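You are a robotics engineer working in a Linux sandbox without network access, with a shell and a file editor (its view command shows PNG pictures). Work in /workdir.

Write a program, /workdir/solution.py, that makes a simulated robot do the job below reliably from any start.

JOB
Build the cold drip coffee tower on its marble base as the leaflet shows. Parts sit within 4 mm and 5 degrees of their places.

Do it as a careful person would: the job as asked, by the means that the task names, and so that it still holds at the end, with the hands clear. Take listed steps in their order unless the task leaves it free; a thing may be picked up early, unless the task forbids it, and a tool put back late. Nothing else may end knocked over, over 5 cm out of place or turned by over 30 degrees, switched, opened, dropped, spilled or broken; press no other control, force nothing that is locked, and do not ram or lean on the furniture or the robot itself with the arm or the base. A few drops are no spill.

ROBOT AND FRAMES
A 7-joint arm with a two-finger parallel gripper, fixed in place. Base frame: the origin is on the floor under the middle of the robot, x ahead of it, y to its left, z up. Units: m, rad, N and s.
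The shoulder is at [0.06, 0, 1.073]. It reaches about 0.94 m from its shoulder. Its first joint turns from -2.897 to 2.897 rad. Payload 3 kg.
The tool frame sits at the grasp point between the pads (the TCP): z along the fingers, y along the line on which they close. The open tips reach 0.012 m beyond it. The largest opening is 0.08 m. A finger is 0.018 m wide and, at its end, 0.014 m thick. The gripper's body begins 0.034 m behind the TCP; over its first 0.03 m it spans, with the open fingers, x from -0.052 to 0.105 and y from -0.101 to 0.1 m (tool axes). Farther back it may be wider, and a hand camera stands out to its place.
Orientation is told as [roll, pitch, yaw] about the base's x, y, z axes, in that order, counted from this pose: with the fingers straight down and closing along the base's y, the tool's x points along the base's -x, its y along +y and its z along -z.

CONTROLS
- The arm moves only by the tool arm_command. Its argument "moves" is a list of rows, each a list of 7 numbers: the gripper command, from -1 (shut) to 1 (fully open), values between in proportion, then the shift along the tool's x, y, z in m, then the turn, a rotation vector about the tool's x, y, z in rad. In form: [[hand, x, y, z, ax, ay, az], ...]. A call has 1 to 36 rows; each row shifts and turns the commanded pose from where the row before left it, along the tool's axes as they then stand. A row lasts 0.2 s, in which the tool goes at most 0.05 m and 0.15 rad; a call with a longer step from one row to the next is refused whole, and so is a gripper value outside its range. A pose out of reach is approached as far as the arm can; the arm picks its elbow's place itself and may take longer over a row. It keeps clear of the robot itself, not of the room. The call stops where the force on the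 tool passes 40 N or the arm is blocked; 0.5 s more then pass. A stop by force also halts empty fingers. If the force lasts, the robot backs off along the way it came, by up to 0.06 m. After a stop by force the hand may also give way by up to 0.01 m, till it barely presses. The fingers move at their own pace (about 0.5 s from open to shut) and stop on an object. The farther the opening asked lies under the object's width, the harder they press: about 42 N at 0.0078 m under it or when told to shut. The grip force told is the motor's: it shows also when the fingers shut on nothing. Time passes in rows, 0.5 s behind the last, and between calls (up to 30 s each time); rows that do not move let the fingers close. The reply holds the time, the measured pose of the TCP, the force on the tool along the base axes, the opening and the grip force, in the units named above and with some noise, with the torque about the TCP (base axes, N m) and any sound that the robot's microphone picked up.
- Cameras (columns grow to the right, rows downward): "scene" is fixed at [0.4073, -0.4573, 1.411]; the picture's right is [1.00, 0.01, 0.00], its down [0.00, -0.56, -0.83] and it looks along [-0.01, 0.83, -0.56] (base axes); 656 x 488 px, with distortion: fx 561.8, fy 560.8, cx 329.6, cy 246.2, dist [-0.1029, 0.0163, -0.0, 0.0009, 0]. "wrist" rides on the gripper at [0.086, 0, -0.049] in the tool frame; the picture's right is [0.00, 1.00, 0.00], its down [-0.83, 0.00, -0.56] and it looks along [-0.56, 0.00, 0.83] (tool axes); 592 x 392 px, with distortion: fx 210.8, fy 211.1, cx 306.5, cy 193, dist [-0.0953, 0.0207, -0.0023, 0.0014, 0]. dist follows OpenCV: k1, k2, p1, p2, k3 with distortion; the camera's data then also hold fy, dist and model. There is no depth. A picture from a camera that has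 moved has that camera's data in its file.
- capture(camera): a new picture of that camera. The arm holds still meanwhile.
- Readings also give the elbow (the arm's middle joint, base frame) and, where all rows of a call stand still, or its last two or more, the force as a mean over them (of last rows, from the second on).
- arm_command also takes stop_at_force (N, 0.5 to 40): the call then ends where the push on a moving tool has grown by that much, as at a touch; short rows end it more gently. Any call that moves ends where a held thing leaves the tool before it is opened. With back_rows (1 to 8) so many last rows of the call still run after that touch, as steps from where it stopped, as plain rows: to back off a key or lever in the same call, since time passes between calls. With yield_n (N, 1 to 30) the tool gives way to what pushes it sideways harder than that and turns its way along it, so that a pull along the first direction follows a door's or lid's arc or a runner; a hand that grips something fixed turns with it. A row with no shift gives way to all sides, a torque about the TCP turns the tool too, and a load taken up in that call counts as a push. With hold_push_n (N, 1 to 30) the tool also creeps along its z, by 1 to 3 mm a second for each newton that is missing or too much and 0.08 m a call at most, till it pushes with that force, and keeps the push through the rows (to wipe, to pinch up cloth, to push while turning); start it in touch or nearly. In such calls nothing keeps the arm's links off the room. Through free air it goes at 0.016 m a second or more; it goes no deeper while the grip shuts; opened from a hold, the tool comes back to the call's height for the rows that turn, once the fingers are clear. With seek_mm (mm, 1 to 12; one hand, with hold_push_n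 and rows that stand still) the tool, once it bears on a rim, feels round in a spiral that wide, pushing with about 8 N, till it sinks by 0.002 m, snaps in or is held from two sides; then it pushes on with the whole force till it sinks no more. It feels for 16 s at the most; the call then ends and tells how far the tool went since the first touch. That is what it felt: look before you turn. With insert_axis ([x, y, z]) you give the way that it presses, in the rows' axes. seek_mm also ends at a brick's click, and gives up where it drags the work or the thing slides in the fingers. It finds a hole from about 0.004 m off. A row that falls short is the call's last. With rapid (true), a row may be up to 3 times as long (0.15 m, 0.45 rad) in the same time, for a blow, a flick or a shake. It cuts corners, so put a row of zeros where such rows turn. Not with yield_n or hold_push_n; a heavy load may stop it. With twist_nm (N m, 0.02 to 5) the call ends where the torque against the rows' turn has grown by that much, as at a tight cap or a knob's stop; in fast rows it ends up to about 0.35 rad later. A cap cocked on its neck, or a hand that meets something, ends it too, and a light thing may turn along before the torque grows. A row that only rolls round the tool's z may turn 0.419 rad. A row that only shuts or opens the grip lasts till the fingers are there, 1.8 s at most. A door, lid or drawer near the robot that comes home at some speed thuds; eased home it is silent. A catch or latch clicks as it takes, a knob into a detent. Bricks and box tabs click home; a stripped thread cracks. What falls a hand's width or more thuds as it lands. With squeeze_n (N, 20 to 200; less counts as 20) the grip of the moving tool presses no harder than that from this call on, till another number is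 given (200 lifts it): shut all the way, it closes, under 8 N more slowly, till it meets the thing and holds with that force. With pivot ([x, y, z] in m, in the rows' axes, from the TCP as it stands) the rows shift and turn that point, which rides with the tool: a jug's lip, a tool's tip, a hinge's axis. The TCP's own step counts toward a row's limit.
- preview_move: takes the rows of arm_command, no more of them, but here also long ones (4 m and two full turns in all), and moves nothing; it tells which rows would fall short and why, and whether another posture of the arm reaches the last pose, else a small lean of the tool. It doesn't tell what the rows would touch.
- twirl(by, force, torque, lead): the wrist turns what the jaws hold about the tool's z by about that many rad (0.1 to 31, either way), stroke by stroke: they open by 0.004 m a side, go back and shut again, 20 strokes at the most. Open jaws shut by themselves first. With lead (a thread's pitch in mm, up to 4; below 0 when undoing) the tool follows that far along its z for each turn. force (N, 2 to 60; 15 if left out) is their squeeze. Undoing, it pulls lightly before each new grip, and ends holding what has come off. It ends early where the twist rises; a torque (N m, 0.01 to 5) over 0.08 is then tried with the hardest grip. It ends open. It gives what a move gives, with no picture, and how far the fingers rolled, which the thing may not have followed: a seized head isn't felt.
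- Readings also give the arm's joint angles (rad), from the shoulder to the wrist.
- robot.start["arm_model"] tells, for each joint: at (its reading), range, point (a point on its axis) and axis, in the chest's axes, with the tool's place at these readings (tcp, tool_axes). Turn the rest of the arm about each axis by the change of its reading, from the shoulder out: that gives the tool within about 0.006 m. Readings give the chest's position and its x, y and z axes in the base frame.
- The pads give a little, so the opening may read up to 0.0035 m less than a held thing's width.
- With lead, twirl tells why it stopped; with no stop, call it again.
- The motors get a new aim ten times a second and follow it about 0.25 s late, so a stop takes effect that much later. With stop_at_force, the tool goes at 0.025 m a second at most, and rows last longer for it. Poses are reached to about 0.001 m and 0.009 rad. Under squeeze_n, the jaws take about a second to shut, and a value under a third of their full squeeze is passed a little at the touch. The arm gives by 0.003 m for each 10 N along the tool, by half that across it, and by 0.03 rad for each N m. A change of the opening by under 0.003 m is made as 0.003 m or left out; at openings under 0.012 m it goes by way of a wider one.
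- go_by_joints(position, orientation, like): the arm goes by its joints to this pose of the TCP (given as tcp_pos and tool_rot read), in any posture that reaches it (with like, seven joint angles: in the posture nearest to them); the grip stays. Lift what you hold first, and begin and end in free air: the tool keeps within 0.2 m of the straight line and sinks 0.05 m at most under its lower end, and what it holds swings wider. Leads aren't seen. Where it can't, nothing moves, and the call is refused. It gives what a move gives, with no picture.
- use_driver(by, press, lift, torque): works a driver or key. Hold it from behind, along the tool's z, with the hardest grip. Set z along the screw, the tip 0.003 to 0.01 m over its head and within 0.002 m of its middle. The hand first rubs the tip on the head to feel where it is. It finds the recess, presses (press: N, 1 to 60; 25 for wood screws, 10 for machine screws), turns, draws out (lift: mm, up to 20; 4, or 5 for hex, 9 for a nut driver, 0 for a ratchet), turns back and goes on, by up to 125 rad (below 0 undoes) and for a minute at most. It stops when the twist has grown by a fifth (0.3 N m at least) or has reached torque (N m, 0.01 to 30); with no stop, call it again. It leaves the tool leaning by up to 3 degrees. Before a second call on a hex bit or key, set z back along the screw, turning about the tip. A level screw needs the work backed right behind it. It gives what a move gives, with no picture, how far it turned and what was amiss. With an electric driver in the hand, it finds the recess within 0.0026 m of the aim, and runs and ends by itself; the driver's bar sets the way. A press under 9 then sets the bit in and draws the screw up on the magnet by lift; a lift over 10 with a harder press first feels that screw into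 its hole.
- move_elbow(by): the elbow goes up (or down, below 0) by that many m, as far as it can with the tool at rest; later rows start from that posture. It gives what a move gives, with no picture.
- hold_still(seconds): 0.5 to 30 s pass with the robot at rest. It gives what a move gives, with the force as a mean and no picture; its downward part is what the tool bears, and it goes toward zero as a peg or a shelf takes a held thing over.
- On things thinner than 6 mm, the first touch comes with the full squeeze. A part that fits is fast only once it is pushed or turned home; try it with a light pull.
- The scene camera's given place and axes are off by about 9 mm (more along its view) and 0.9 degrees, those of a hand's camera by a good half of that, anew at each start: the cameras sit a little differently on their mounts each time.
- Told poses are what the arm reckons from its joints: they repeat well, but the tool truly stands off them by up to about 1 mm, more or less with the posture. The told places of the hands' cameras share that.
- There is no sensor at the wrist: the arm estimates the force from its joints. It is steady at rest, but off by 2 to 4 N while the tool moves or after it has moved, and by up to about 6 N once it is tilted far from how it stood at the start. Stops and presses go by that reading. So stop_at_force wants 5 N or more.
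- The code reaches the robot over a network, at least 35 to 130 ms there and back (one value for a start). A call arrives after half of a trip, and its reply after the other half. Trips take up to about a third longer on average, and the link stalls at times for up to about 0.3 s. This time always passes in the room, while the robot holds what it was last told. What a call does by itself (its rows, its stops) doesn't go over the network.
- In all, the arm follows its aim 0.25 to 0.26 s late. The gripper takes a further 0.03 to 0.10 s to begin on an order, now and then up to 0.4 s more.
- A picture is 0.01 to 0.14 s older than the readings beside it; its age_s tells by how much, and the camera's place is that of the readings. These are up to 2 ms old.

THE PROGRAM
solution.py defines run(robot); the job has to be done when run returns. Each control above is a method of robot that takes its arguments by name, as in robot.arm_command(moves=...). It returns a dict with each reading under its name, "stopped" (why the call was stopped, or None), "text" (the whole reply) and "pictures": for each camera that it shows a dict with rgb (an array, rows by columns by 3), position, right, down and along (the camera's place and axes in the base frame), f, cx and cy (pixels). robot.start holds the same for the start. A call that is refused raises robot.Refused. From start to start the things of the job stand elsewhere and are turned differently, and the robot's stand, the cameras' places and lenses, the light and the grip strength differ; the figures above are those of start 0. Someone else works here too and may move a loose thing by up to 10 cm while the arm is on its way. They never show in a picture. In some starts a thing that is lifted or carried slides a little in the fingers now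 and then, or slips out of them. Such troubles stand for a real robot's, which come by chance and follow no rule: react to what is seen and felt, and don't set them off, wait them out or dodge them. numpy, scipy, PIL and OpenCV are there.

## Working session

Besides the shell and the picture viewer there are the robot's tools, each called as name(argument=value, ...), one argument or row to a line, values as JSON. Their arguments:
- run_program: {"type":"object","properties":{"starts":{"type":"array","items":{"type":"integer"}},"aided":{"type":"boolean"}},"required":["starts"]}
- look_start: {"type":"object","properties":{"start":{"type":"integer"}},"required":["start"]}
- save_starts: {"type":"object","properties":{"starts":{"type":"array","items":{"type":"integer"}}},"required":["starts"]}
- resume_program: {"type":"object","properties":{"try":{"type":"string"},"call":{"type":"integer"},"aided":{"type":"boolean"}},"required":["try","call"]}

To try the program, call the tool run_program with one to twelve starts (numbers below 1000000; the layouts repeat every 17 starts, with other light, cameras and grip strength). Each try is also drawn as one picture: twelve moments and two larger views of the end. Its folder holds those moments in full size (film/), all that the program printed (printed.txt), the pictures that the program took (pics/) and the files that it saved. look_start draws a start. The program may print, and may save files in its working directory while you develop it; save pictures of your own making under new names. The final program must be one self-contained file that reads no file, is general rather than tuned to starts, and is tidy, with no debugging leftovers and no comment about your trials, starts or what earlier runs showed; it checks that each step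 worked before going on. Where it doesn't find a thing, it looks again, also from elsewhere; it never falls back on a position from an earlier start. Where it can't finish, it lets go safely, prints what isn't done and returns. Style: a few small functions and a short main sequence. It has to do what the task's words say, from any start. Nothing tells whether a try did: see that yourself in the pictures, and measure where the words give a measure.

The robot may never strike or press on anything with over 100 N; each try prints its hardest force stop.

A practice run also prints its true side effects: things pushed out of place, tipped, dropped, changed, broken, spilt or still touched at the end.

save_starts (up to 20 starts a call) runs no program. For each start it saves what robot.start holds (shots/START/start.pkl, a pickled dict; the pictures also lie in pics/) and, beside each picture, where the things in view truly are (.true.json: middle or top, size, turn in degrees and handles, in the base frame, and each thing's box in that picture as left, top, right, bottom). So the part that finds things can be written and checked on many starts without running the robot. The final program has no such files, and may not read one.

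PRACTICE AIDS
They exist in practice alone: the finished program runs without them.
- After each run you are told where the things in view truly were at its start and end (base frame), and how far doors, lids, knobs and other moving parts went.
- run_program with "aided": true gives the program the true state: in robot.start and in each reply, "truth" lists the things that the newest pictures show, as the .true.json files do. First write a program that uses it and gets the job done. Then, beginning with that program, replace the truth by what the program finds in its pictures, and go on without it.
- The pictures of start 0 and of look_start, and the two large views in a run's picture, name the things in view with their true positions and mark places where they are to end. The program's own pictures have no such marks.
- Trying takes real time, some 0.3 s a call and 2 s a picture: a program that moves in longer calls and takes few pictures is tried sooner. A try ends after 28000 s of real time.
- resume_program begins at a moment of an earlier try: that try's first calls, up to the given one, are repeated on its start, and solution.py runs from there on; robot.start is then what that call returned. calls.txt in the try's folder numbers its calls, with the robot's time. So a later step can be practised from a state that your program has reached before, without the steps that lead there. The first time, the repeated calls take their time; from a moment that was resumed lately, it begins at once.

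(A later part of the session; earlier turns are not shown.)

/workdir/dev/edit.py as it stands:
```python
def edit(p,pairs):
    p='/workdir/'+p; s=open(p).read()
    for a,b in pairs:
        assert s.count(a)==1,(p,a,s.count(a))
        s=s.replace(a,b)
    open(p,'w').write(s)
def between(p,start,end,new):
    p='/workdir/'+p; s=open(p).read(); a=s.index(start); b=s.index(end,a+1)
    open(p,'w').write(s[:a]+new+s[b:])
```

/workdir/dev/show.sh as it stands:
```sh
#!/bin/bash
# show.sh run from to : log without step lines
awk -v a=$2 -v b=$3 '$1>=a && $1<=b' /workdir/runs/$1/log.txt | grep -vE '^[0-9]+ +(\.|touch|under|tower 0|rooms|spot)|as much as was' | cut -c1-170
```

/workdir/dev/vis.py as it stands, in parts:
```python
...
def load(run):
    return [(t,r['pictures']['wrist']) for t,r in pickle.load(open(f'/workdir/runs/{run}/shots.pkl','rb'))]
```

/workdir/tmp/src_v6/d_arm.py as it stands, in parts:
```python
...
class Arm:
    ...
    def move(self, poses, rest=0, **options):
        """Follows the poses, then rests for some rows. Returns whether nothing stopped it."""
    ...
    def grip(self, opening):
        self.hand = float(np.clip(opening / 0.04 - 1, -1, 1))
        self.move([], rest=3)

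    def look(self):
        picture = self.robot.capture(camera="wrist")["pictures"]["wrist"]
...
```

```bash
cd /workdir && cat src/b_vision.py
```

```text
# ---------------------------------------------------------------- seeing

def sample(image, uv):
    return cv2.remap(image, uv.astype(np.float32), None, cv2.INTER_LINEAR)


class View:
    """A wrist picture and the tool's pose and opening when it was taken."""

    def __init__(self, picture, tool, opening, mount):
        self.lens, self.tool = {k: picture[k] for k in ("f", "fy", "cx", "cy", "dist")}, tool
        self.mount = mount      # shared by all views, so that calibrating it corrects them all
        self.rgb = cv2.GaussianBlur(picture["rgb"].astype(np.float32), (0, 0), 0.5)
        self.gx, self.gy = (cv2.Scharr(self.rgb, -1, *d) / 32 for d in ((1, 0), (0, 1)))
        self.open = np.zeros(self.rgb.shape[:2], np.float32)
        self.open[3:int(picture["cy"] + 0.78 * picture["fy"]), 3:-3] = 1
        for low, high in hand_boxes(opening)[:6]:
            corners = self.project(out_of(tool, np.array(list(product(*zip(low - MM, high + MM))))))
            cv2.fillConvexPoly(self.open, cv2.convexHull(np.rint(corners).astype(np.int32)), 0)

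    @property
    def camera(self):
        return self.tool @ self.mount

    def project(self, P):
        Q = into(self.camera, P)
        x, y = (np.clip(Q[..., i] / np.maximum(Q[..., 2], 1e-4), -2.5, 2.5) for i in (0, 1))
        k1, k2, p1, p2, k3 = self.lens["dist"]
        r = x * x + y * y
        scale = 1 + r * (k1 + r * (k2 + r * k3))
        u = x * scale + 2 * p1 * x * y + p2 * (r + 2 * x * x)
        v = y * scale + 2 * p2 * x * y + p1 * (r + 2 * y * y)
        return np.stack([self.lens["f"] * u + self.lens["cx"], self.lens["fy"] * v + self.lens["cy"]], -1)

    def shows(self, uv):
        return sample(self.open, uv.reshape(len(uv), -1, 2)).reshape(uv.shape[:-1]) > 0.99

    def pixels(self, P):
        uv = self.project(P)
        return sample(self.rgb, uv)[self.shows(uv)]

    def colours(self, wood):
        """How far each pixel has each of the kit's colours, judged against the table's."""
        red, light, blue = np.moveaxis(np.log((self.rgb + 10) / (wood + 10)), -1, 0)
        red, blue = red - light, blue - light

        def ramp(value, none, full):
            return np.clip((value - none) / (full - none), 0, 1)
        brass = ramp(blue, -0.12, -0.45) * ramp(red, 0.22, 0.14) * ramp(light, -0.9, -0.6)
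        return {"pale": ramp(red, -0.05, -0.12) * ramp(blue, 0.04, 0.13) * ramp(light, -1.3, -0.9),
                "dark": ramp(light, -0.15, -0.4) * ramp(red, -0.08, -0.02) * ramp(red, 0.6, 0.4) * (1 - brass),
                "black": ramp(light, -0.4, -1.0) * ramp(red, 0.12, 0.04),
                "wood": ramp(abs(red), 0.1, 0.06) * ramp(abs(blue), 0.16, 0.1) * ramp(light, -0.5, -0.3),
                "red": ramp(red, 0.4, 0.7), "brass": brass}


def hidden(P, view, scene):
    """Which points lie behind an opaque part, as the camera sees them."""
    ray = view.camera[:3, 3] - P
    along = np.minimum(np.geomspace(1.5 * MM, 0.3, 36) / norm(ray, axis=1, keepdims=True), 1)
    Q = P[:, None] + ray[:, None] * along[..., None]
    low, high = Q.min((0, 1)), Q.max((0, 1))
    behind = np.zeros(len(P), bool)
    for part in scene:
        T = part.pose(view.tool)
        size = part.shape.blocks.sum(1).max() + part.shape.height * np.sin(tilt(T))
        if part.shape.opaque and norm((T[:3, 3] - np.clip(T[:3, 3], low, high))[:2]) < size:
            behind |= part.shape.contains(into(T, Q)).any(1)
    return behind


def scan(part, pivot, view, scene, offsets):
    """Edge strength across the part's visible outline, and the outline's shift (px) per
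    unit of twist of the part about the pivot and of the camera."""
    T, camera = part.pose(view.tool), view.camera
    outline = part.shape.outline(into(T, camera[:3, 3]))
    P, tangent = out_of(T, outline[:, :3]), outline[:, 3:] @ T[:3, :3].T
    uv = view.project(P)
    seen = view.shows(uv)
    if seen.any():
        seen[seen] = ~hidden(P[seen], view, {part, *scene})
    if not seen.any():
        return np.zeros((0, len(offsets))), np.zeros((0, 12))
    P, tangent, uv = P[seen], tangent[seen], uv[seen]
    slope = np.stack([view.project(P + d) - uv for d in np.eye(3) * 1e-5], -1) / 1e-5
    along = unit(np.einsum("nij,nj->ni", slope, tangent))
    across = along[:, ::-1] * [1, -1]
    at = uv[:, None] + offsets[:, None] * across[:, None]
    gx, gy = (cv2.remap(g, at.astype(np.float32), None, cv2.INTER_CUBIC) for g in (view.gx, view.gy))
    edge, skew = (norm(gx * d[:, :1, None] + gy * d[:, 1:, None], axis=2) for d in (across, along))
    pull = np.einsum("ni,nij->nj", across, slope)
    by_part, by_camera = (np.c_[pull @ F[:3, :3], np.cross(P - F[:3, 3], pull) @ F[:3, :3]] for F in (pivot, camera))
    return np.sqrt(np.maximum(edge ** 2 - 2 * skew ** 2, 0)) * view.shows(at), np.c_[by_part, -by_camera]


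def scan_all(group, views, scene, span):
    """A group of parts moves as one: about the TCP if it is held, else about its first part's middle."""
    offsets = np.arange(-2 * span, 2 * span + 1) / 2
    scans = [scan(part, view.tool if part.held else frame(group[0].middle), view, scene, offsets)
             for part in group for view in views]
    return offsets, *map(np.vstack, zip(*scans))


def nudge(group, d):
    pivot = np.eye(4) if group[0].held else frame(group[0].middle)
    for part in group:
        part.T = pivot @ twist(d) @ inv(pivot) @ part.T


def saturate(edge):
    return edge ** 2 / (edge ** 2 + 36)


def nearest_edges(offsets, edge, width):
    """For each outline point the offset and strength of the best edge within about width."""
    left, mid, right = edge[:, :-2], edge[:, 1:-1], edge[:, 2:]
    peak = (mid > left) & (mid >= right)
    place = offsets[1:-1] + peak * 0.25 * (right - left) / np.maximum(2 * mid - left - right, 1e-6)
    strength = peak * saturate(mid) * np.sqrt(mid / (mid.max(1, keepdims=True) + 1e-6))
    best = np.arange(len(edge)), (strength * np.exp(-0.5 * (place / width) ** 2)).argmax(1)
    return place[best], strength[best]


def snap(group, views, scene, sigma):
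    """Moves the group, by a few sigma at most, to where its outline meets the most edges."""
    J = scan_all(group, views, scene, 1)[2][:, :6]
    if len(J) < 12:
        return
    span = int(np.clip(3 * norm(J * sigma, axis=1).max(), 4, 45))
    _, edge, J = scan_all(group, views, scene, span)
    noise = np.r_[np.zeros((1, 6)), np.random.default_rng(0).uniform(-2.5, 2.5, (900, 6))] * sigma
    best = np.zeros(6)
    for scale in (1, 0.3, 0.1):
        blurred = gaussian_filter1d(saturate(edge), 1 + scale * span / 8, axis=1)
        trial = best + scale * noise
        column = np.clip(np.rint(2 * (trial @ J[:, :6].T + span)).astype(int), 0, 4 * span)
        merit = blurred[np.arange(len(J)), column].mean(1) - 0.003 * norm(trial / (sigma + 1e-9), axis=1) ** 2
        best = trial[merit.argmax()]
    nudge(group, best)


def refine(group, views, scene, sigma, camera_sigma=(0,) * 6, widths=(1.5, 1, 0.7)):
    """Least-squares fit of the outline to the edges; sigma says how far each of the six
    freedoms may stray. Returns the share of the outline that then lies on edges."""
    sigma, total = np.r_[sigma, camera_sigma], np.zeros(12)
    for width in widths:
        offsets, edge, J = scan_all(group, views, scene, int(2 * width + 1.7))
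        if len(J) < 12:
            return np.nan
        miss, strength = nearest_edges(offsets, edge, width)
        J, step = J * sigma, np.zeros(12)
        for _ in range(5):
            near = 1 / (1 + ((miss - J @ step) / (0.6 * width)) ** 2)
            weighted = J.T * strength * near * min(1, 60 * len(views) / len(J))
            step = np.linalg.solve(weighted @ J + np.eye(12), weighted @ miss - total)
        total += step
        nudge(group, (step * sigma)[:6])
        views[0].mount[:] = views[0].mount @ twist((step * sigma)[6:])
    return np.mean(strength * near)


def leeway(shift, lift, tip=0.0, turn=0.0):
    return np.array([shift * MM, shift * MM, lift * MM, tip, tip, turn])


def measure(group, views, scene, sigma):
    snap(group, views, scene, sigma)
    return refine(group, views, scene, sigma)


def refit(part, poses, views, scene, sigma):
    """Fits the part from each of these poses, and keeps the first fit unless another is clearly better."""
    trials = [replace(part, T=T) for T in poses]
    supports = np.nan_to_num([refine([trial], views, scene, sigma, widths=(2.5, 1.5, 1, 0.7)) for trial in trials])
    best = np.argmax(supports - 0.04 * (np.arange(len(trials)) > 0))
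    part.T = trials[best].T
    return supports[best]


def swivels(part):
    """The part's pose and, unless it is round, some that are turned about its axis."""
    angles = sorted(np.arange(-10, 11) * 0.02, key=abs) if part.shape.profile is None else [0]
    return [part.T @ upright((0, 0, 0), angle) for angle in angles]


def support_in(view, group, scene):
    """The share of the group's outline that lies on edges in one view; nan if it is out of sight."""
    return refine(group, [view], scene, np.zeros(6), widths=[0.7])


def evidence(group, views, scene):
    """Measures the group in the nearest views. Returns its support, which two of them must share."""
    views = sorted(views, key=lambda view: apart(view.camera, group[0].T))[:5]
    overall = measure(group, views, scene, leeway(4, 1, 0, 0.1 if group[0].fallen else 0.04))
    singles = np.nan_to_num([support_in(view, group, scene) for view in views])
    return min(np.nan_to_num(overall), np.sort(singles)[-2])


class Map:
    """The views' colours, projected onto level planes over the table."""
    STEP = 3 * MM

    def __init__(self, views, centre, size, table):
        self.views, self.layers = views, {}
        reach = self.STEP * np.arange(-int(size / self.STEP), int(size / self.STEP) + 1)
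        self.cells = np.stack(np.meshgrid(centre[0] + reach, centre[1] + reach, 0, indexing="ij"), -1)[:, :, 0]
        wood = np.median(np.vstack([view.pixels(table) for view in views]), 0)
        self.colours = [view.colours(wood) for view in views]

    def layer(self, colour, z):
        if z not in self.layers:
            P = self.cells + UP * (TABLE + z)
            sums, count = dict.fromkeys(self.colours[0], 0), 0.2
            for view, colours in zip(self.views, self.colours):
                uv, ray = view.project(P), view.camera[:3, 3] - P
                weight = view.shows(uv) * (ray[..., 2] / norm(ray, axis=-1)) ** 3
                sums, count = {c: sums[c] + weight * sample(colours[c], uv) for c in sums}, count + weight
            self.layers[z] = {c: (sums[c] / count).astype(np.float32) for c in sums}
        return self.layers[z][colour]

    def likeness(self, shape, yaw):
        total = 0
        for colour, weight, points in shape.paint:
            cell = np.rint(out_of(upright((0, 0, 0), yaw), points)[:, :2] / self.STEP).astype(int)
            half = abs(cell).max()
            kernel = np.zeros((2 * half + 1, 2 * half + 1), np.float32)
            np.add.at(kernel, tuple((cell + half).T), weight / len(cell))
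            total = total + cv2.filter2D(self.layer(colour, round(points[:, 2].mean() / 0.006) * 0.006), -1, kernel)
        return total / sum(max(weight, 0) for _, weight, _ in shape.paint)

    def guesses(self, shape, count, yaws=np.arange(0, np.pi, 0.07)):
        """The places whose colours are most like the shape's, each with its likeness."""
        yaws = yaws if shape.profile is None else [0.0]
        maps = np.array([self.likeness(shape, yaw) for yaw in yaws])
        on_table = np.clip(cv2.blur(self.layer("wood", 0), (61, 61)) / 0.25, 0, 1) if shape in KIT else 1
        best = maps.max(0) * on_table
        peak = (best == maximum_filter(best, int(shape.blocks[0, 1:].sum() / self.STEP) + 5)) & (best > 0.12)
        cells = sorted(zip(*np.nonzero(peak)), key=lambda cell: -best[cell])[:count]
        return [(best[c], Part(shape, upright(self.cells[c] + UP * TABLE, yaws[maps[:, c[0], c[1]].argmax()])))
                for c in cells]

    def fallen_guesses(self, shape, tip):
        """Likewise for the shape lying at this tilt: its colour must fill its lengthwise section and end there."""
        T, colour = frame(-UP * TABLE) @ resting(shape, (0, 0), 0, tip), shape.paint[0][0] if shape.opaque else "pale"
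        paint = []
        for z in np.array_split(np.arange(MM, shape.height, 2 * MM)[:, None], 4):
            inside, beside = shape.radius(z) * np.linspace(-0.8, 0.8, 9), shape.radius(z) + [5 * MM, 9 * MM]
            plain = shape is NEEDLE and z.mean() < GRIPS[NEEDLE].tips * MM      # only its knob is red
            paint += [(colour, weight, out_of(T, np.dstack([0 * y, y, z + 0 * y]).reshape(-1, 3)))
                      for weight, y in ((-0.5 if plain else 1, inside), (-1, np.c_[beside, -beside]))]
        section = replace(shape, profile=None, paint=paint)
        return [(likeness, Part(shape, resting(shape, spot.T[:3, 3], yaw, tip)))
                for yaw in np.arange(24) * np.pi / 12 for likeness, spot in self.guesses(section, 20, [yaw])]

    def bare(self, P):
        """Whether the table top was seen at these places."""
        return sample(self.layer("wood", 0), (P - self.cells[0, 0])[..., 1::-1] / self.STEP) > 0.2


def find(chart, wanted, known, fallen):
    """Looks for the wanted shapes on the chart, apart from the known parts; if asked, also for fallen ones."""
    def vacant(part, others):
        return all(other.gap(part.middle) > part.shape.blocks[0, 2] / 2 for other in others)

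    found = []
    for shape in dict.fromkeys(wanted):
        lying = [guess for tip in TILTS.get(shape, []) * fallen for guess in chart.fallen_guesses(shape, tip)]
        lying = sorted((guess for guess in lying if vacant(guess[1], known)), key=lambda guess: -guess[0])
        standing = chart.guesses(shape, 3 * KIT.count(shape) + 3)
        if fallen and shape is FINIAL:      # it can also come to stand on its head
            standing += [(likeness, Part(shape, resting(shape, part.middle, 0, np.pi))) for likeness, part in standing]
        for likeness, part in standing + lying[:60]:
            least = max(0.2, 0.11 / likeness) if part.fallen else 0.25
            if vacant(part, known) and (support := evidence([part], chart.views, known)) > least:
                found.append((support * likeness, part))
    parts, wanted = [], list(wanted)
    for _, part in sorted(found, key=lambda item: -item[0]):
        if part.shape in wanted and vacant(part, parts):
            wanted.remove(part.shape)
            parts.append(part)
    return parts


def rack_under(posts):
    """The rack, from its row of posts; its y axis points away from the robot."""
    feet = np.array([post.T[:3, 3] for post in posts])
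    middle = feet.mean(0)
    back = np.cross(UP, np.linalg.svd((feet - middle) * [1, 1, 0])[2][0])
    back *= np.sign(back @ (middle - SHOULDER))
    return Part(RACK, upright([*(middle - 27 * MM * back)[:2], TABLE], heading(back) - np.pi / 2))


def card(T):
    """A leaflet's stand: a board that leans back over its foot plate, on two props."""
    return [Part(PLATE, T), Part(BOARD, T @ twist([0, -0.092, 0.002, -0.52, 0, 0])),
            Part(PROPS, T @ twist([0, 0.054, -0.008, 0.28, 0, 0])), Part(OVERHANG, T @ frame([0, 0.051, 0]))]


def find_cards(chart, rack, parts):
    """The leaflets' stands behind the rack, each facing the way that fits the pictures."""
    found = []
    for _, plate in chart.guesses(PLATE, 8, heading(rack.T[:, 0]) + np.arange(-0.2, 0.2, 0.015)):
        measure([plate], chart.views, parts, leeway(8, 1, turn=0.02))
        for way in (card(plate.T), card(plate.T @ upright((0, 0, 0), np.pi))):
            support = refine(way[1:2], chart.views, parts, leeway(2, 2), widths=(4, 3, 2, 1, 0.7))
            if support > 0.3:
                found.append((support, way))
    cards = []
    for support, way in sorted(found, key=lambda item: -item[0]):
        if all(apart(way[0].T, other.T) > 0.3 for other in cards):
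            cards += way
            D.log("card", support, np.r_[way[0].T[:2, 3] * 1000, np.degrees(heading(way[0].T[:, 0]))])  #D
    return cards


def bare_spots(chart, parts):
    """Places between the parts where there is nothing on the table, and those that the parts will leave."""
    spots = np.array([[*(a.T + b.T)[:2, 3] / 2, TABLE] for a, b in combinations(parts, 2)])
    return np.r_[spots[chart.bare(spots[:, None] + patch(0, 20, 0)).all(1)], [[*p.T[:2, 3], TABLE] for p in parts]]
```

```bash
cd /workdir && cat src/c_planning.py
```

```text
# ---------------------------------------------------------------- planning

# From each joint to the next, and on to the TCP; the joints turn about z and y by turns.
LINKS = np.array([[0, 0, 0], [0, 0, 0], [0.0825, 0, 0.316], [-0.0825, 0, 0.384], [0, 0, 0], [-0.088, 0, 0], [0, 0, 0.207]])
UPPER_ARM, FOREARM, STRETCH = norm(LINKS[2]), norm(LINKS[3]), 0.706
# The joints are kept off their stops, and the wrist off the straight pose in which it locks.
LIMITS = np.array([[-2.7, 2.7], [-1.6, 1.6], [-1, 1], [0.7, 2.97], [-2.6, 2.6], [0.2, 3.0], [-3.5, 1.9]])


def tool_at(angles):
    T = frame(SHOULDER)
    for i, (angle, link) in enumerate(zip(angles, LINKS)):
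        T = T @ twist(angle * np.eye(6)[5 - i % 2]) @ frame(link)
    return T


def arm_joints(T):
    """Elbow, wrist, flange and the forearm's axis for this tool pose, with the elbow up."""
    axis = T[:3, 2]
    wrist = flange = T[:3, 3] - LINKS[6, 2] * axis
    for _ in range(5):
        x, y, z = wrist - SHOULDER
        d, slope = norm([x, y, z]), np.arctan2(z, np.hypot(x, y))
        rise, fall = (np.arccos(max(min((a * a + d * d - b * b) / (2 * a * d), 1), -1))
                      for a, b in ((UPPER_ARM, FOREARM), (FOREARM, UPPER_ARM)))
        upper, fore = (np.array([x, y, np.hypot(x, y) * np.tan(a)]) * np.cos(a) / np.hypot(x, y)
                       for a in (slope + rise, slope - fall + np.arctan(LINKS[3, 0] / LINKS[3, 2])))
        across = fore - axis * (axis @ fore)
        wrist = flange + LINKS[5, 0] * across / norm(across)
    return SHOULDER + UPPER_ARM * upper, wrist, flange, fore


def posture(T):
    """The joint angles for this tool pose, with the elbow up."""
    elbow, wrist, _, fore = arm_joints(T)
    swing = heading(wrist - SHOULDER)
    upper, lower = (np.arctan2(v[0] * np.cos(swing) + v[1] * np.sin(swing), v[2]) for v in (elbow - SHOULDER, fore))
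    upper, lower = upper - np.arctan(LINKS[2, 0] / LINKS[2, 2]), wrap(lower, 0)
    roll, bend, spin = (Rotation.from_euler("ZY", [swing, lower]).inv() * Rotation.from_matrix(T[:3, :3])).as_euler("ZYZ")
    return np.array([swing, upper, 0, lower - upper, roll, bend, wrap(spin, LIMITS[6].mean() - np.pi)])


def orientation(T):
    return Rotation.from_matrix(T[:3, :3] * [-1, 1, -1]).as_euler("xyz")


def coordinates(T):
    """Radius, azimuth, height, yaw from the azimuth and lean of a tool pose."""
    (_, pitch, yaw), azimuth = orientation(T), heading(T[:3, 3] - SHOULDER)
    return np.array([norm((T[:3, 3] - SHOULDER)[:2]), azimuth, T[2, 3], wrap(yaw - azimuth, -2.35), -pitch])


def from_coordinates(radius, azimuth, z, turn, lean):
    return tool_pose(polar(radius, azimuth, z), azimuth + turn, lean)


def reachable(T):
    angles = posture(T)
    within = (LIMITS[:, 0] < angles) & (angles < LIMITS[:, 1])
    return within.all() and norm(tool_at(angles)[:3, 3] - T[:3, 3]) < 5 * MM and T[2, 2] < -0.55


def raised(T, height):
    """The pose lifted by this much, and drawn in as far as the arm's reach demands."""
    T = frame(UP * height) @ T
    arm = arm_joints(T)[1] - SHOULDER
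    excess = norm(arm[:2]) - np.sqrt(max(STRETCH ** 2 - arm[2] ** 2, 0.04))
    return frame(-unit(arm * [1, 1, 0]) * max(excess, 0)) @ T


@lru_cache
def hand_points(opening):
    """Points on the skin of the hand; the fourth column is 1 on the fingers."""
    points = []
    for i, (low, high) in enumerate(hand_boxes(opening)):
        P = lattice(low, high, 9 * MM if high[2] > -50 * MM else 15 * MM).reshape(-1, 3)
        P = P[((P == high) | (P == low) & [True, True, False]).any(1)]
        points.append(np.c_[P, np.full(len(P), i < 6)])
    return np.vstack(points)


def arm_spheres(T):
    elbow, wrist, flange, _ = arm_joints(T)
    left, back = np.cross(unit(flange - wrist), T[:3, 2]), unit(elbow - wrist)
    links = [(elbow, wrist, 0.062, 14), (wrist, flange, 0.06, 4), (flange, T[:3, 3] - 0.14 * T[:3, 2], 0.05, 4),
             (wrist + 0.08 * left, wrist + 0.07 * left + 0.14 * back, 0.056, 6)]
    return np.vstack([np.c_[np.linspace(a, b, n), np.full(n, r)] for a, b, r, n in links])


def clearance(T, opening, scene, load=None, touched=()):
    """Least distance of the hand, the arm and its load from the table and the scene.
    The fingers and the load may come close to the table and to what is to be touched."""
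    hand, spheres = hand_points(opening), arm_spheres(T)
    P = np.r_[spheres[:, :3], out_of(T, hand[:, :3])]
    if load is not None:
        ring = load.shape.edges[::2, :3] * [1, 1, 0]
        P = np.vstack([P] + [out_of(T @ load.T, ring + UP * z) for z in np.linspace(0, load.shape.height, 3)])
    radius, close = np.zeros(len(P)), np.ones(len(P), bool)
    radius[:len(spheres)] = spheres[:, 3]
    close[:len(spheres) + len(hand)] = np.r_[np.zeros(len(spheres)), hand[:, 3]]
    room = min(0.04, (P[:, 2] - radius - TABLE)[~close].min())
    for part in scene:
        bound = part.shape.blocks.sum(1).max() + part.shape.height * np.sin(tilt(part.T)) + room + radius
        near = (P[:, 2] - radius < part.top + room + 0.01) & (abs(P[:, 0] - part.T[0, 3]) < bound)
        near &= (abs(P[:, 1] - part.T[1, 3]) < bound) & ~(close & (part in touched))
        if near.any():
            room = min(room, (part.distance(P[near]) - radius[near]).min())
    return room


def column_clearance(T, opening, scene, load, touched, enough):
    """Clearance at a working pose and on the way up from it."""
    if not all(map(reachable, (T, frame(UP * 0.04) @ T, raised(T, max(1.1 - T[2, 3], 0.04))))):
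        return -1.0
    room = clearance(T, opening, scene, None, touched)
    for height in (0.04, 0.08, 0.12, 0.17, 0.23, 0.3):
        above = raised(T, height)
        if room > enough and (height == 0.04 or apart(above, T) > MM):
            room = min(room, clearance(above, opening, [p for p in scene if p not in touched], load))
    return room


def best_pose(poses, room_at):
    """Of (awkwardness, pose) pairs the one that best trades comfort against clearance,
    with its clearance. room_at(pose, enough) may stop early once it falls under enough."""
    ample, worth = 14 * MM, 4 / (14 * MM)
    best, best_room, best_merit = None, -1.0, -np.inf
    for awkward, pose in sorted(poses, key=lambda item: item[0]):
        enough = max((best_merit + awkward) / worth, 0)
        if enough >= ample:
            break
        room = room_at(pose, enough)
        if room > enough:
            best, best_room, best_merit = pose, room, min(room, ample) * worth - awkward
    return best, best_room


def awkwardness(T):
    return 0.12 * coordinates(T)[3] ** 2 + 1.5 * (np.pi - tilt(T))


def fingertips(T, opening=0.0):
    """The height of the fingers' lowest corner."""
    return T[2, 3] - abs(T[2, :3]) @ [9 * MM, opening / 2 + 14.5 * MM, 12 * MM]


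def standing_grips(part, rack):
    """Grips all round the part; some are square to the rack, as the narrow gaps are."""
    grip, square = GRIPS[part.shape], heading((part if part.shape is SHELF else rack).T[:, 0])
    turns, leans = np.radians(np.arange(0, 360, 10)), np.arange(-4, 5) * 0.15
    for turn, lean, aside in product(turns, leans, {grip.offset, -grip.offset}):
        if abs(lean) <= grip.lean + 0.01 and (part.shape is not SHELF or abs(np.cos(turn)) > 0.7):
            height = (grip.tips + 12 * np.cos(lean) + 9 * abs(np.sin(lean))) * MM
            yield tool_pose(part.T[:3, 3] + UP * height, square + turn, lean) @ frame([0, aside * MM, 0])


def fallen_grips(part):
    """Grips across the part's axis, from straight above or slanting from either end."""
    grip, leans = GRIPS[part.shape], tilt(part.T) + np.arange(-9, 10) * 0.1
    places = [(grip.tips + part.shape.height / MM) / 2] + [90, 60] * (part.shape is POST)
    ways = list(product([grip], places, leans[(leans > 0) & (leans < 2.4)]))
    if foot := FOOT_GRIPS.get(part.shape):
        ways += product([foot], [foot.tips], leans[leans > 1.6])
    rolls = np.arange(5) * np.pi / 5 if tilt(part.T) > 3 else (0, -0.25, 0.25)
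    for (grip, z, lean), roll, flip in product(ways, rolls, (0, np.pi)):
        for aside in {grip.offset, -grip.offset}:
            T = part.T @ tool_pose(UP * z * MM, roll, lean) @ upright([0, aside * MM, -4 * MM], flip)
            lift = max(TABLE + 1.5 * MM - fingertips(T, grip.opening * MM), 2 * MM)
            if lift * -T[2, 2] < 4.5 * MM:      # else the pads would hold it by their very tips
                yield frame(UP * lift) @ T
    if part.shape is FINIAL and tilt(part.T) < 3:
        for side, lean in product((-np.pi / 2, np.pi / 2), np.arange(-5, 6) * 0.15):
            T = tool_pose(part.middle, heading(part.T[:, 2]) + side, lean)
            yield frame(UP * (TABLE + 1.5 * MM - fingertips(T))) @ T


def standoff(part, grip):
    """Where the open fingers are clear of the part, before and after this grip."""
    if part.fallen:
        return grip @ frame(-0.04 * UP)
    return frame(UP * (part.top + 0.013 - fingertips(grip))) @ grip


def beneath(shape, T, scene):
    """The parts that one of this shape stands on or in at T."""
    return [p for p in scene if p.shape in KIT and p.gap(T[:3, 3]) < 0
            or shape is SHELF and p.shape is POST and apart(p.T, T) < 0.09 and p.top < T[2, 3] + 5 * MM]


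def plan_placing(load, goal, scene, enough=0.0):
    """The tool pose that puts the held part at the goal, and its clearance."""
    if Part(load.shape, goal).fallen:       # it is rolled so that the fingers stand level
        ways = [goal @ upright((0, 0, 0), -heading(load.T[2]))]
    else:
        turns = np.radians(range(0, 360, 180 if load.shape is SHELF else 15))
        ways = [upright(goal[:3, 3], turn) @ frame(R=goal[:3, :3]) for turn in turns]
    touched, opening = beneath(load.shape, goal, scene), load.rule.release * MM
    return best_pose([(awkwardness(T), T) for T in ways @ inv(load.T)],
                     lambda T, least: column_clearance(T, opening, scene, load, touched, max(least, enough)))


def plan_grip(part, goal, scene, tried=()):
    """A tool pose that grips the part and can also put it at the goal, and its clearance.
    Poses like those that were tried before come last."""
    others, rack = [p for p in scene if p is not part], next(p for p in scene if p.shape is RACK)
    grips, touched = fallen_grips(part) if part.fallen else standing_grips(part, rack), [part]
    if not part.fallen:
        touched += beneath(part.shape, part.T, others) + [rack] * (part.shape in (POST, NEEDLE, FINIAL))

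    def room_at(T, enough):
        load = Part(part.shape, inv(T) @ part.T, held=True)
        room = min(column_clearance(pose, load.rule.opening * MM, others + [part], load, touched, enough)
                   for pose in [T] + [standoff(part, T)] * int(part.fallen))
        return room if room <= enough else min(room, plan_placing(load, goal, others, enough)[1])

    def cost(T):
        return awkwardness(T) + 2 * sum(apart(T, old) < 0.01 and angle_between(T, old) < 0.5 for old in tried)
    return best_pose([(cost(T), T) for T in grips], room_at)


def plan_move(part, goals, scene, tried=()):
    """Grip, clearance and goal for that one of the goals to which the part is best taken."""
    return max(((*plan_grip(part, goal, scene, tried), goal) for goal in goals),
               key=lambda plan: plan[1], default=(None, -1.0, None))


def choose(shape, goal, loose, rest, tried=()):
    """Grip, clearance and part for that one of the loose parts of this shape which is best got at.
    One that sits askew on the goal has to be taken first."""
    parts = [part for part in loose if part.shape is shape]
    plans = [(*plan_grip(part, goal, loose + rest, tried), part)
             for part in [p for p in parts if apart(p.T, goal) < 0.02] or parts]
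    return max(plans, key=lambda plan: plan[1], default=(None, -1.0, None))


def rehearse(steps, tower, loose, fixed):
    """Goes through the steps in thought. Returns the clearance that each loose part will have."""
    rooms = {}
    for step in steps:
        goal = seat(step, tower)
        _, room, part = choose(step.shape, goal, [p for p in loose if p not in rooms], tower + fixed)
        if part:
            rooms[part] = room
        tower = tower + [Part(step.shape, goal)]
    return rooms


def roomiest(spots, scene, shape):
    """A few poses on these spots, well apart, where the shape stands farthest from all else."""
    poses = []
    for _ in range(5):
        gaps = np.min([part.gap(spots) for part in scene + [Part(shape, T) for T in poses]], 0)
        if len(spots) and gaps.max() > shape.blocks.sum(1).max() + 0.015:
            poses.append(upright(spots[gaps.argmax()]))
    return poses


def vantage(T, scene):
    """The pose, raised as far as it takes to keep well clear of the scene."""
    T = raised(T, 0)
    while clearance(T, 0.0, scene) < 0.03:
        T = raised(T, 0.02)
    return T


def shaft(T, level):
    """Poses from T up to this level, as straight up as the arm's reach allows."""
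    height = level - T[2, 3]
    return [T] + [raised(T, h) for h in np.linspace(0, height, int(height / 0.045) + 2)[1:] if h > MM]


def sweep(start, goal, step):
    """Evenly spaced postures from one tool pose to another, at most step apart in any joint."""
    a, b = posture(start), posture(goal)
    return np.linspace(a, b, int(abs(b - a).max() / step) + 2)


def crossing(start, goal, opening, scene, load):
    """The lowest level at which the arm can swing from above start to above goal."""
    for level in np.arange(max(start[2, 3], goal[2, 3], 0.92 + (norm(load.T[:3, 3]) if load else 0)), 1.36, 0.025):
        postures = sweep(shaft(start, level)[-1], shaft(goal, level)[-1], 0.05)
        if all(clearance(tool_at(angles), opening, scene, load) > 0.025 for angles in postures):
            return level
    raise Trouble("there is no clear way for the arm")
```

```bash
cd /workdir && dev/show.sh 036_start175 100 120; echo ------; dev/show.sh 036_start175 850 880
```

```text
103  seen 0.518 <-0.4 -0.3 -0.6>
105  seen 0.446 <-0.5 -0.0 -0.7>
115 stopped in row 2: the force on the tool passed its limit at 40 N (the readings are from af [0.10 -0.50 -0.60] [0.59 0.34 0.82]
115  width 0.0551 [0.10 -0.50 -0.60]
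116  placing 40 [-0.04 0.00]
120  held 0.463 <-0.5 0.6 -0.1> d[-1.55 -0.50 0.05] tilt 0.6  
------
850  held 0.412 <-0.9 0.5 -1.2 T1> d[-1.05 0.04 -0.02] tilt 0.3  
852  held 0.463 <-1.0 0.8 -0.8> d[0.13 -0.26 -0.09] tilt 0.4  
865  down 0.639 <-1.0 1.8 -31.1> [-1.90 1.30 1.00]
867 stopped in row 1: the force on the tool passed its limit at 40 N (the readings are from af [-2.00 1.30 -1.10] [0.61 0.12 1.06]
870  placed 0.337 <-1.1 0.4 -0.6> d[0.97 0.02 0.00] tilt 0.0
870 STEP 14 needle 20 [0.04 -0.00]
874  seen 0.488 <-0.5 0.5 -0.1>
876  seen 0.491 <-0.5 0.4 -0.2>
```

```bash
cd /workdir && sed -n '105,120p;860,872p' runs/036_start175/calls.txt | cut -c1-260; grep -E "^(10[5-9]|11[0-6]|86[0-9]) " runs/036_start175/log.txt | cut -c1-200; grep -l "passed its limit" runs/*/log.txt
```

```text
105 173.2 s capture
106 174.2 s arm_command
107 175.2 s arm_command
108 176.2 s arm_command
109 177.0 s arm_command
110 177.8 s arm_command
111 178.6 s arm_command
112 179.4 s arm_command
113 180.2 s arm_command
114 180.9 s arm_command
115 182.0 s arm_command
116 184.0 s arm_command
117 186.0 s arm_command
118 188.0 s go_by_joints
119 193.9 s arm_command
120 194.0 s capture
860 1233.5 s arm_command
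861 1234.3 s arm_command
862 1235.1 s arm_command
863 1235.9 s arm_command
864 1236.7 s arm_command
865 1237.5 s arm_command
866 1238.2 s arm_command
867 1239.0 s arm_command
868 1241.0 s arm_command
869 1242.8 s arm_command
870 1242.9 s capture
871 1244.7 s arm_command
872 1247.0 s go_by_joints
105  seen 0.446 <-0.5 -0.0 -0.7>
106     . [-0.09 -0.67 -0.30] [0.00 0.00] [0.10 -1.00 -0.70] z=0.8463
107     . [-0.49 0.43 -0.00] [0.07 0.54] [0.50 -1.30 -1.00] z=0.8463
108     . [0.31 0.13 0.50] [0.47 0.20] [-0.60 -0.70 -2.40] z=0.8463
109     . [0.51 0.03 -0.30] [0.47 0.20] [-1.30 -1.00 -2.30] z=0.8413
110     . [0.51 0.13 -0.20] [0.47 0.20] [0.50 -0.30 -1.90] z=0.8363
111     . [0.51 0.03 -0.10] [0.47 0.20] [0.10 -0.30 -1.90] z=0.8313
112     . [0.61 -0.07 -0.30] [0.47 0.20] [-0.80 -0.90 -0.60] z=0.8263
113     . [0.61 0.23 0.20] [0.47 0.20] [0.70 -0.60 -0.50] z=0.8213
114     . [0.71 0.23 -0.50] [0.47 0.20] [-0.40 -0.90 -0.30] z=0.8163
115 stopped in row 2: the force on the tool passed its limit at 40 N (the readings are from af [0.10 -0.50 -0.60] [0.59 0.34 0.82]
115  width 0.0551 [0.10 -0.50 -0.60]
116  placing 40 [-0.04 0.00]
860     . [0.33 1.21 0.02] [0.11 0.35] [-2.20 0.20 -1.20] z=1.0753
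861     . [0.23 1.11 0.40] [0.11 0.35] [-2.50 1.10 -0.60] z=1.0729
862     . [0.13 1.01 -0.41] [0.11 0.35] [-2.40 1.00 -1.30] z=1.0705
863     . [0.33 0.81 0.37] [0.11 0.35] [-1.90 1.30 -1.60] z=1.0681
864     . [0.33 0.81 0.56] [0.11 0.35] [-2.50 1.30 -1.40] z=1.0657
865     . [-0.07 0.81 1.84] [0.11 0.35] [-1.90 1.30 1.00] z=1.0634
865  down 0.639 <-1.0 1.8 -31.1> [-1.90 1.30 1.00]
867 stopped in row 1: the force on the tool passed its limit at 40 N (the readings are from af [-2.00 1.30 -1.10] [0.61 0.12 1.06]
runs/013_start13/log.txt
runs/015_start13/log.txt
runs/018_start56/log.txt
runs/029_start138/log.txt
runs/036_start175/log.txt
```

```bash
cd /workdir && ls runs/036_start175; tail -5 runs/036_start175/printed.txt; cat > /tmp/q.py <<'E'
import pickle,sys
c=pickle.load(open('/workdir/runs/036_start175/calls.pkl','rb'))
print(type(c),len(c))
for i in (113,114,115,865,866,867,868):
    x=c[i]
    print(i, str(x)[:900]); print()
E
python3 /tmp/q.py; grep "passed its limit" runs/*/log.txt | cut -c1-220
```

```text
calls.pkl
calls.txt
film
film.png
log.txt
pics
printed.txt
solution.py
<class 'list'> 1040
113 ('arm_command', {'moves': [[0.8999999999999999, -1.1102230246251565e-16, 2.2551405187698492e-17, 0.0050000000000000044, 0.0, 0.0, -2.775557561562891e-17]], 'squeeze_n': 45, 'stop_at_force': 8}, {'stopped': None, 'text': "clock: 180.2\ntcp_pos: [0.5871, 0.3442, 0.8215]\ntool_rot: [-0.005, -0.002, 0.522]\ncontact_force: [0.7, -0.6, -0.5]\nft_torque: [0.18, 0.19, 0.27]\ngripper_width: 0.076\ngrip_force: 0.0\njoint angles: [0.56, 0.599, 0.019, 1.906, -0.026, 0.635, 0.075]\nelbow: [0.268, 0.132, 1.288]\njoints allow a turn about the tool's z of: [2.618, -4.189]\nchest position: [0.0001, -0.0001, 1.073]\nchest axes: [[1.0, 0.0, 0.0], [0.0, 1.0, 0.0], [0.0, 0.0, 1.0]]",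 'clock': 180.2, 'tcp_pos': [0.5871, 0.3442, 0.8215], 'tool_rot': [-0.005, -0.002, 0.522], 'contact_force': [0.7, -0.6, -0.5], 'ft_torque': [0.18, 0.19, 0.27], 'gripper_width': 0.076, 'grip_force': 0.0, 'joint angles': [0.56, 0.5

114 ('arm_command', {'moves': [[0.8999999999999999, -1.1102230246251565e-16, 2.2551405187698492e-17, 0.0050000000000000044, 0.0, 0.0, -2.775557561562891e-17]], 'squeeze_n': 45, 'stop_at_force': 8}, {'stopped': None, 'text': "clock: 180.9\ntcp_pos: [0.5872, 0.3442, 0.8158]\ntool_rot: [-0.005, -0.003, 0.522]\ncontact_force: [-0.4, -0.9, -0.3]\nft_torque: [0.02, -0.14, 0.09]\ngripper_width: 0.076\ngrip_force: 0.1\njoint angles: [0.56, 0.611, 0.019, 1.902, -0.028, 0.627, 0.077]\nelbow: [0.2702, 0.1341, 1.285]\njoints allow a turn about the tool's z of: [2.618, -4.189]\nchest position: [0.0001, -0.0001, 1.073]\nchest axes: [[1.0, 0.0, 0.0], [0.0, 1.0, 0.0], [0.0, 0.0, 1.0]]", 'clock': 180.9, 'tcp_pos': [0.5872, 0.3442, 0.8158], 'tool_rot': [-0.005, -0.003, 0.522], 'contact_force': [-0.4, -0.9, -0.3], 'ft_torque': [0.02, -0.14, 0.09], 'gripper_width': 0.076, 'grip_force': 0.1, 'joint angles': [0.5

115 ('arm_command', {'moves': [[-1.0, 0.0, 0.0, 0.0, 0.0, 0.0, 0.0], [-1.0, 0.0, 0.0, 0.0, 0.0, 0.0, 0.0], [-1.0, 0.0, 0.0, 0.0, 0.0, 0.0, 0.0]], 'squeeze_n': 45}, {'stopped': 'stopped in row 2: the force on the tool passed its limit at 40 N (the readings are from after the stop); the commanded pose is now the measured one', 'text': "clock: 182.0\ntcp_pos: [0.5868, 0.3437, 0.8163]\ntool_rot: [-0.002, -0.004, 0.515]\ncontact_force: [0.1, -0.5, -0.6]\nmean force: [-0.51, -1.21, 1.07]\nft_torque: [-0.03, -0.2, -0.01]\ngripper_width: 0.0551\ngrip_force: 38.6\njoint angles: [0.559, 0.607, 0.019, 1.908, -0.023, 0.623, 0.079]\nelbow: [0.2689, 0.1331, 1.2849]\njoints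 allow a turn about the tool's z of: [2.618, -4.189]\nchest position: [0.0001, -0.0001, 1.073]\nchest axes: [[1.0, 0.0, 0.0], [0.0, 1.0, 0.0], [0.0, 0.0, 1.0]]\nstops so far: 1, the hardest at 40 N\nstopped in row 2: the force on the too

865 ('arm_command', {'moves': [[-1.0, 4.156617637751658e-06, -2.7133759031443966e-05, 0.0023844573835978267, 1.2634589014573002e-18, 1.935083546746647e-19, 1.8738636609780742e-18]], 'squeeze_n': 45, 'stop_at_force': 8}, {'stopped': None, 'text': "clock: 1237.5\ntcp_pos: [0.6131, 0.1252, 1.0652]\ntool_rot: [0.012, -0.003, 0.172]\ncontact_force: [-1.9, 1.3, 1.0]\nft_torque: [-0.05, -0.45, 0.05]\ngripper_width: 0.0035\ngrip_force: 39.3\njoint angles: [0.246, 0.061, -0.026, 2.009, 0.016, 1.066, 0.038]\nelbow: [0.159, 0.0229, 1.3829]\njoints allow a turn about the tool's z of: [1.92, -3.665]\nchest position: [-0.0, -0.0001, 1.073]\nchest axes: [[1.0, 0.0, 0.0001], [0.0, 1.0, 0.0], [-0.0001, 0.0, 1.0]]\nstops so far: 1, the hardest at 40 N", 'clock': 1237.5, 'tcp_pos': [0.6131, 0.1252, 1.0652], 'tool_rot': [0.012, -0.003, 0.172], 'contact_force': [-1.9, 1.3, 1.0], 'ft_torque': [-0.05, -0.45, 0.05]

866 ('arm_command', {'moves': [[-1.0, -2.2663406945566678e-06, 1.4794322606492133e-05, -0.0013000937958331793, 1.2634589014573002e-18, 1.935083546746647e-19, 1.8738636609780742e-18]], 'squeeze_n': 45, 'stop_at_force': 16}, {'stopped': None, 'text': "clock: 1238.2\ntcp_pos: [0.6136, 0.1252, 1.0652]\ntool_rot: [0.012, -0.002, 0.172]\ncontact_force: [-2.0, 1.3, 0.3]\nft_torque: [-0.27, -0.3, 0.05]\ngripper_width: 0.0035\ngrip_force: 39.3\njoint angles: [0.246, 0.063, -0.026, 2.007, 0.016, 1.068, 0.038]\nelbow: [0.1603, 0.023, 1.383]\njoints allow a turn about the tool's z of: [1.92, -3.665]\nchest position: [0.0001, -0.0001, 1.073]\nchest axes: [[1.0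, 0.0, 0.0], [0.0, 1.0, 0.0], [0.0, 0.0, 1.0]]\nstops so far: 1, the hardest at 40 N", 'clock': 1238.2, 'tcp_pos': [0.6136, 0.1252, 1.0652], 'tool_rot': [0.012, -0.002, 0.172], 'contact_force': [-2.0, 1.3, 0.3], 'ft_torque': [-0.27, -0.3, 0.05], 'gr

867 ('arm_command', {'moves': [[-0.45000000000000007, 0.0, 0.0, 0.0, 0.0, 0.0, 0.0], [-0.45000000000000007, 0.0, 0.0, 0.0, 0.0, 0.0, 0.0], [-0.45000000000000007, 0.0, 0.0, 0.0, 0.0, 0.0, 0.0]], 'squeeze_n': 45}, {'stopped': 'stopped in row 1: the force on the tool passed its limit at 40 N (the readings are from after the stop); the commanded pose is now the measured one', 'text': "clock: 1239.0\ntcp_pos: [0.6133, 0.1248, 1.065]\ntool_rot: [0.011, 0.0, 0.173]\ncontact_force: [-2.0, 1.3, -1.1]\nmean force: [-3.69, -1.29, 3.83]\nft_torque: [-0.4, -0.34, 0.16]\ngripper_width: 0.0032\ngrip_force: 0.0\njoint angles: [0.246, 0.063, -0.026, 2.005, 0.014, 1.07, 0.038]\nelbow: [0.1603, 0.023, 1.383]\njoints allow a turn about the tool's z of: [1.92, -3.665]\nchest position: [0.0001, -0.0001, 1.073]\nchest axes: [[1.0, 0.0, 0.0], [0.0, 1.0, 0.0], [0.0, 0.0, 1.0]]\nstops so far: 2, the hardest at 40 N\n

868 ('arm_command', {'moves': [[-0.45000000000000007, 0.0, 0.0004016797461733265, -0.0365148677235958, 7.078753461697521e-19, 1.4813220244078344e-21, 1.1299011130046388e-17]], 'squeeze_n': 45, 'stop_at_force': 16}, {'stopped': None, 'text': "clock: 1241.0\ntcp_pos: [0.6132, 0.1246, 1.1025]\ntool_rot: [0.011, -0.001, 0.173]\ncontact_force: [-1.0, 0.5, -1.8]\nft_torque: [-0.15, 0.02, 0.04]\ngripper_width: 0.0223\ngrip_force: 0.1\njoint angles: [0.244, 0.035, -0.026, 1.943, 0.012, 1.161, 0.04]\nelbow: [0.1511, 0.0211, 1.3858]\njoints allow a turn about the tool's z of: [1.92, -3.665]\nchest position: [-0.0, -0.0001, 1.073]\nchest axes: [[1.0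, 0.0, 0.0001], [0.0, 1.0, 0.0], [-0.0001, 0.0, 1.0]]\nstops so far: 2, the hardest at 40 N", 'clock': 1241.0, 'tcp_pos': [0.6132, 0.1246, 1.1025], 'tool_rot': [0.011, -0.001, 0.173], 'contact_force': [-1.0, 0.5, -1.8], 'ft_torque': [-0.15, 0.02, 0.04], 'gri

runs/013_start13/log.txt:243 stopped stopped in row 5: the force on the tool passed its limit at 67 N (the readings are from after the stop); the commanded pose is now the measured one [-0.50 -0.70 -0.60]
runs/015_start13/log.txt:181 stopped stopped in row 1: the force on the tool passed its limit at 40 N (the readings are from after the stop); the commanded pose is now the measured one [0.70 0.60 -0.30]
runs/018_start56/log.txt:31 stopped stopped in row 12: the force on the tool passed its limit at 41 N (the readings are from after the stop); the commanded pose is now the measured one [-1.60 -0.20 4.20]
runs/018_start56/log.txt:41 stopped stopped in row 18: the force on the tool passed its limit at 61 N (the readings are from after the stop); the commanded pose is now the measured one [-0.30 0.00 1.50]
runs/018_start56/log.txt:51 stopped stopped in row 19: the force on the tool passed its limit at 64 N (the readings are from after the stop); the commanded pose is now the measured one [-4.50 0.20 4.60]
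runs/018_start56/log.txt:61 stopped stopped in row 19: the force on the tool passed its limit at 63 N (the readings are from after the stop); the commanded pose is now the measured one [-0.20 2.60 5.10]
runs/018_start56/log.txt:72 stopped stopped in row 18: the force on the tool passed its limit at 53 N (the readings are from after the stop); the commanded pose is now the measured one [0.40 -0.70 2.10]
runs/029_start138/log.txt:634 stopped in row 2: the force on the tool passed its limit at 40 N (the readings are from af [3.10 1.70 0.10] [0.60 -0.10 0.79]
runs/036_start175/log.txt:115 stopped in row 2: the force on the tool passed its limit at 40 N (the readings are from af [0.10 -0.50 -0.60] [0.59 0.34 0.82]
runs/036_start175/log.txt:867 stopped in row 1: the force on the tool passed its limit at 40 N (the readings are from af [-2.00 1.30 -1.10] [0.61 0.12 1.06]
```

View /workdir/runs/036_start172/film.png

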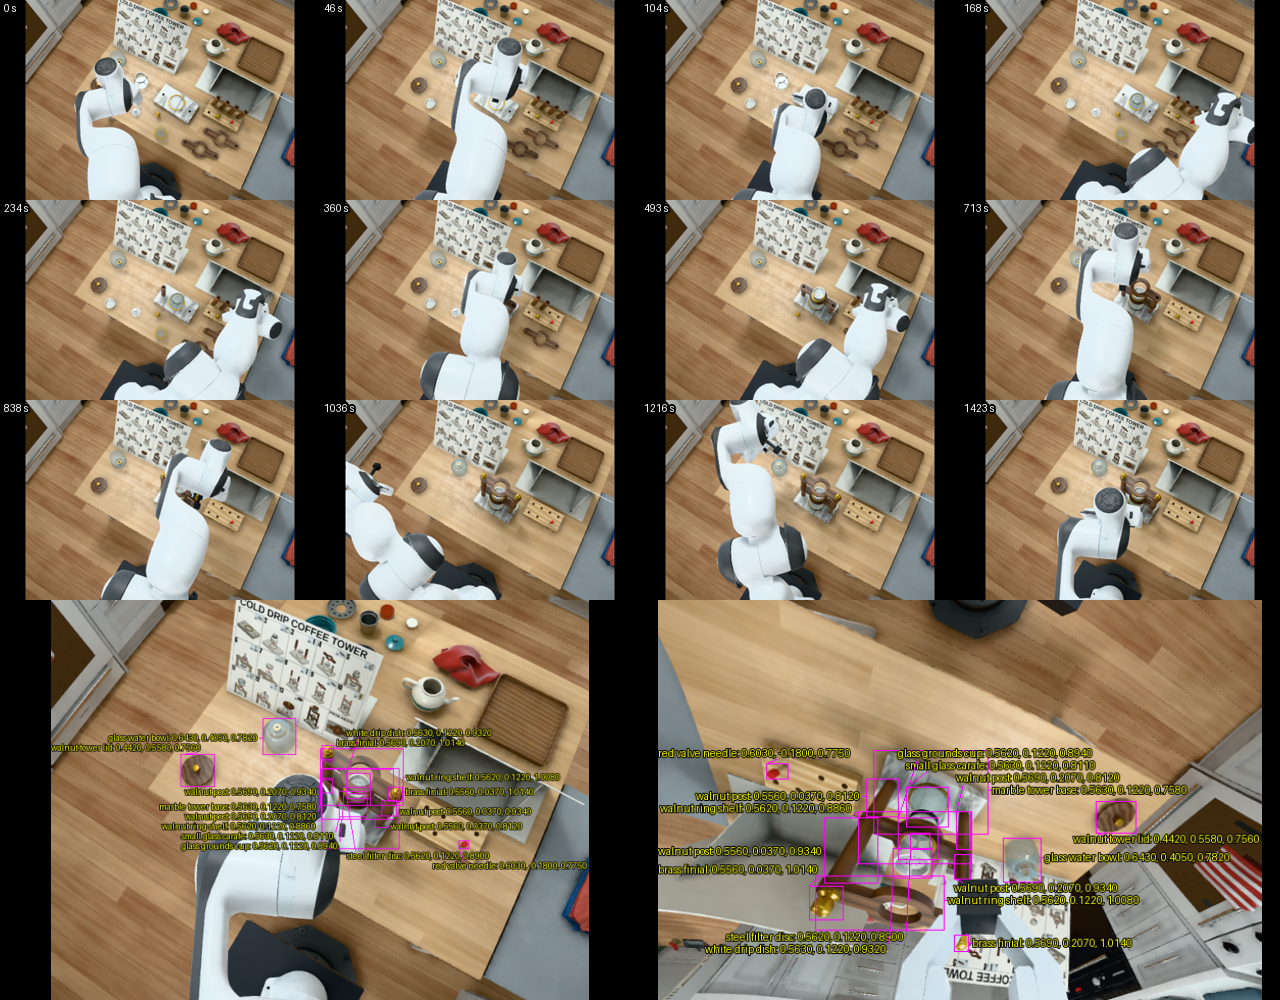

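```bash
cd /workdir && grep -nE "STEP|TROUBLE|found|DROP|drop" runs/036_start172/log.txt | tail -40 | cut -c1-200; cat dev/v1.py
```

```text
113:192 STEP 4 shelf 33.2 [-0.41 -0.15]
142:228 STEP 5 cup 20.7 [0.00 -0.15]
181:274 STEP 6 filter 27 [0.01 -0.00]
225:326 STEP 7 dish 35.5 [-0.06 -0.00]
255:363 STEP 8 post 11.2 [1.05 0.60]
293:408 STEP 9 post 21 [-0.08 -0.00]
330:452 STEP 10 shelf 19.7 [-0.42 -0.00]
352:480 STEP 11 finial 16.5 [-0.68 -0.30]
363:495 DROP finial 0.118
365:498 TROUBLE the finial has slipped out of the fingers
366:514 found ((finial <0.9 0.9 -2.1>)) missing ()
368:514 STEP 11 finial 15 [-0.24 -0.00]
406:559 STEP 12 finial 14.8 [1.07 0.45]
418:576 DROP finial 0.0911
419:579 TROUBLE the finial has slipped out of the fingers
420:597 found ((finial <0.7 0.1 -1.7>)) missing ()
422:597 STEP 12 finial 13.6 [1.94 -0.30]
459:641 STEP 13 bowl 15.3 [-0.00 -0.00]
475:661 DROP bowl 0.16
477:664 TROUBLE the bowl has slipped out of the fingers
478:680 found () missing (bowl)
479:717 found () missing (bowl)
480:754 found () missing (bowl)
482:754 STEP 13 bowl -1000 False
483:754 TROUBLE no bowl was found within reach
484:770 found () missing (bowl)
485:807 found () missing (bowl)
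486:844 found () missing (bowl)
488:844 STEP 13 bowl -1000 False
489:844 TROUBLE no bowl was found within reach
490:860 found () missing (bowl)
491:897 found () missing (bowl)
492:934 found () missing (bowl)
494:934 STEP 13 bowl -1000 False
495:934 TROUBLE no bowl was found within reach
496:950 found () missing (bowl)
497:987 found () missing (bowl)
498:1024 found () missing (bowl)
500:1024 STEP 13 bowl -1000 False
501:1024 TROUBLE no bowl was found within reach
import sys,json,cv2,numpy as np
d=sys.argv[1]; P=np.array(eval(sys.argv[2])); ims=[]
for n in sys.argv[3:]:
    j=json.load(open(f'{d}/pics/{int(n):03d}_wrist.json')); im=cv2.imread(f'{d}/pics/{int(n):03d}_wrist.png')
    R=np.array([j['right'],j['down'],j['along']]); q=R@(P-j['position']); x,y=q[:2]/q[2]; r=x*x+y*y; s=1+r*(j['dist'][0]+r*j['dist'][1])
    u,v=int(j['f']*x*s+j['cx']),int(j['fy']*y*s+j['cy']); x0,y0=np.clip([u-80,v-80],0,[592-160,392-160])
    c=cv2.resize(im[y0:y0+160,x0:x0+160],None,fx=2,fy=2,interpolation=cv2.INTER_CUBIC); cv2.putText(c,n,(4,16),0,.6,(255,0,255),2); ims.append(c)
    RM=np.array([[0,1,0],[-.827,0,-.5622],[-.5622,0,.827]]); Rt=R.T@RM; print(n,'tcp',np.round(j['position']-Rt@[.086,0,-.049],3),'z',np.round(Rt[:,2],2),'y',np.round(Rt[:,1],2))
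while len(ims)%4: ims.append(ims[0]*0)
cv2.imwrite('/workdir/tmp/v1.png',np.vstack([np.hstack(ims[i:i+4]) for i in range(0,len(ims),4)]))
```

```bash
cd /workdir && python3 - <<'E'
import sys; sys.path.insert(0,'dev')
from edit import edit
edit('src/d_arm.py',[("""        self.hand = float(np.clip(opening / 0.04 - 1, -1, 1))
        self.move([], rest=3)
""","""        self.hand = float(np.clip(opening / 0.04 - 1, -1, 1))
        if not self.move([], rest=3):       # a stop halts the fingers too
            self.move([], rest=3)
""")])
E
echo '{}' > dev/drops.json; python3 dev/build.py final; python3 dev/lint.py; wc -l solution.py; grep -nE "D\.|open\(|pickle|#D" solution.py | head; cp -r src tmp/src_v7; cp solution.py tmp/solution_v7.py
```

```text
1389 lines
long pick 25
[]
1389 solution.py
```

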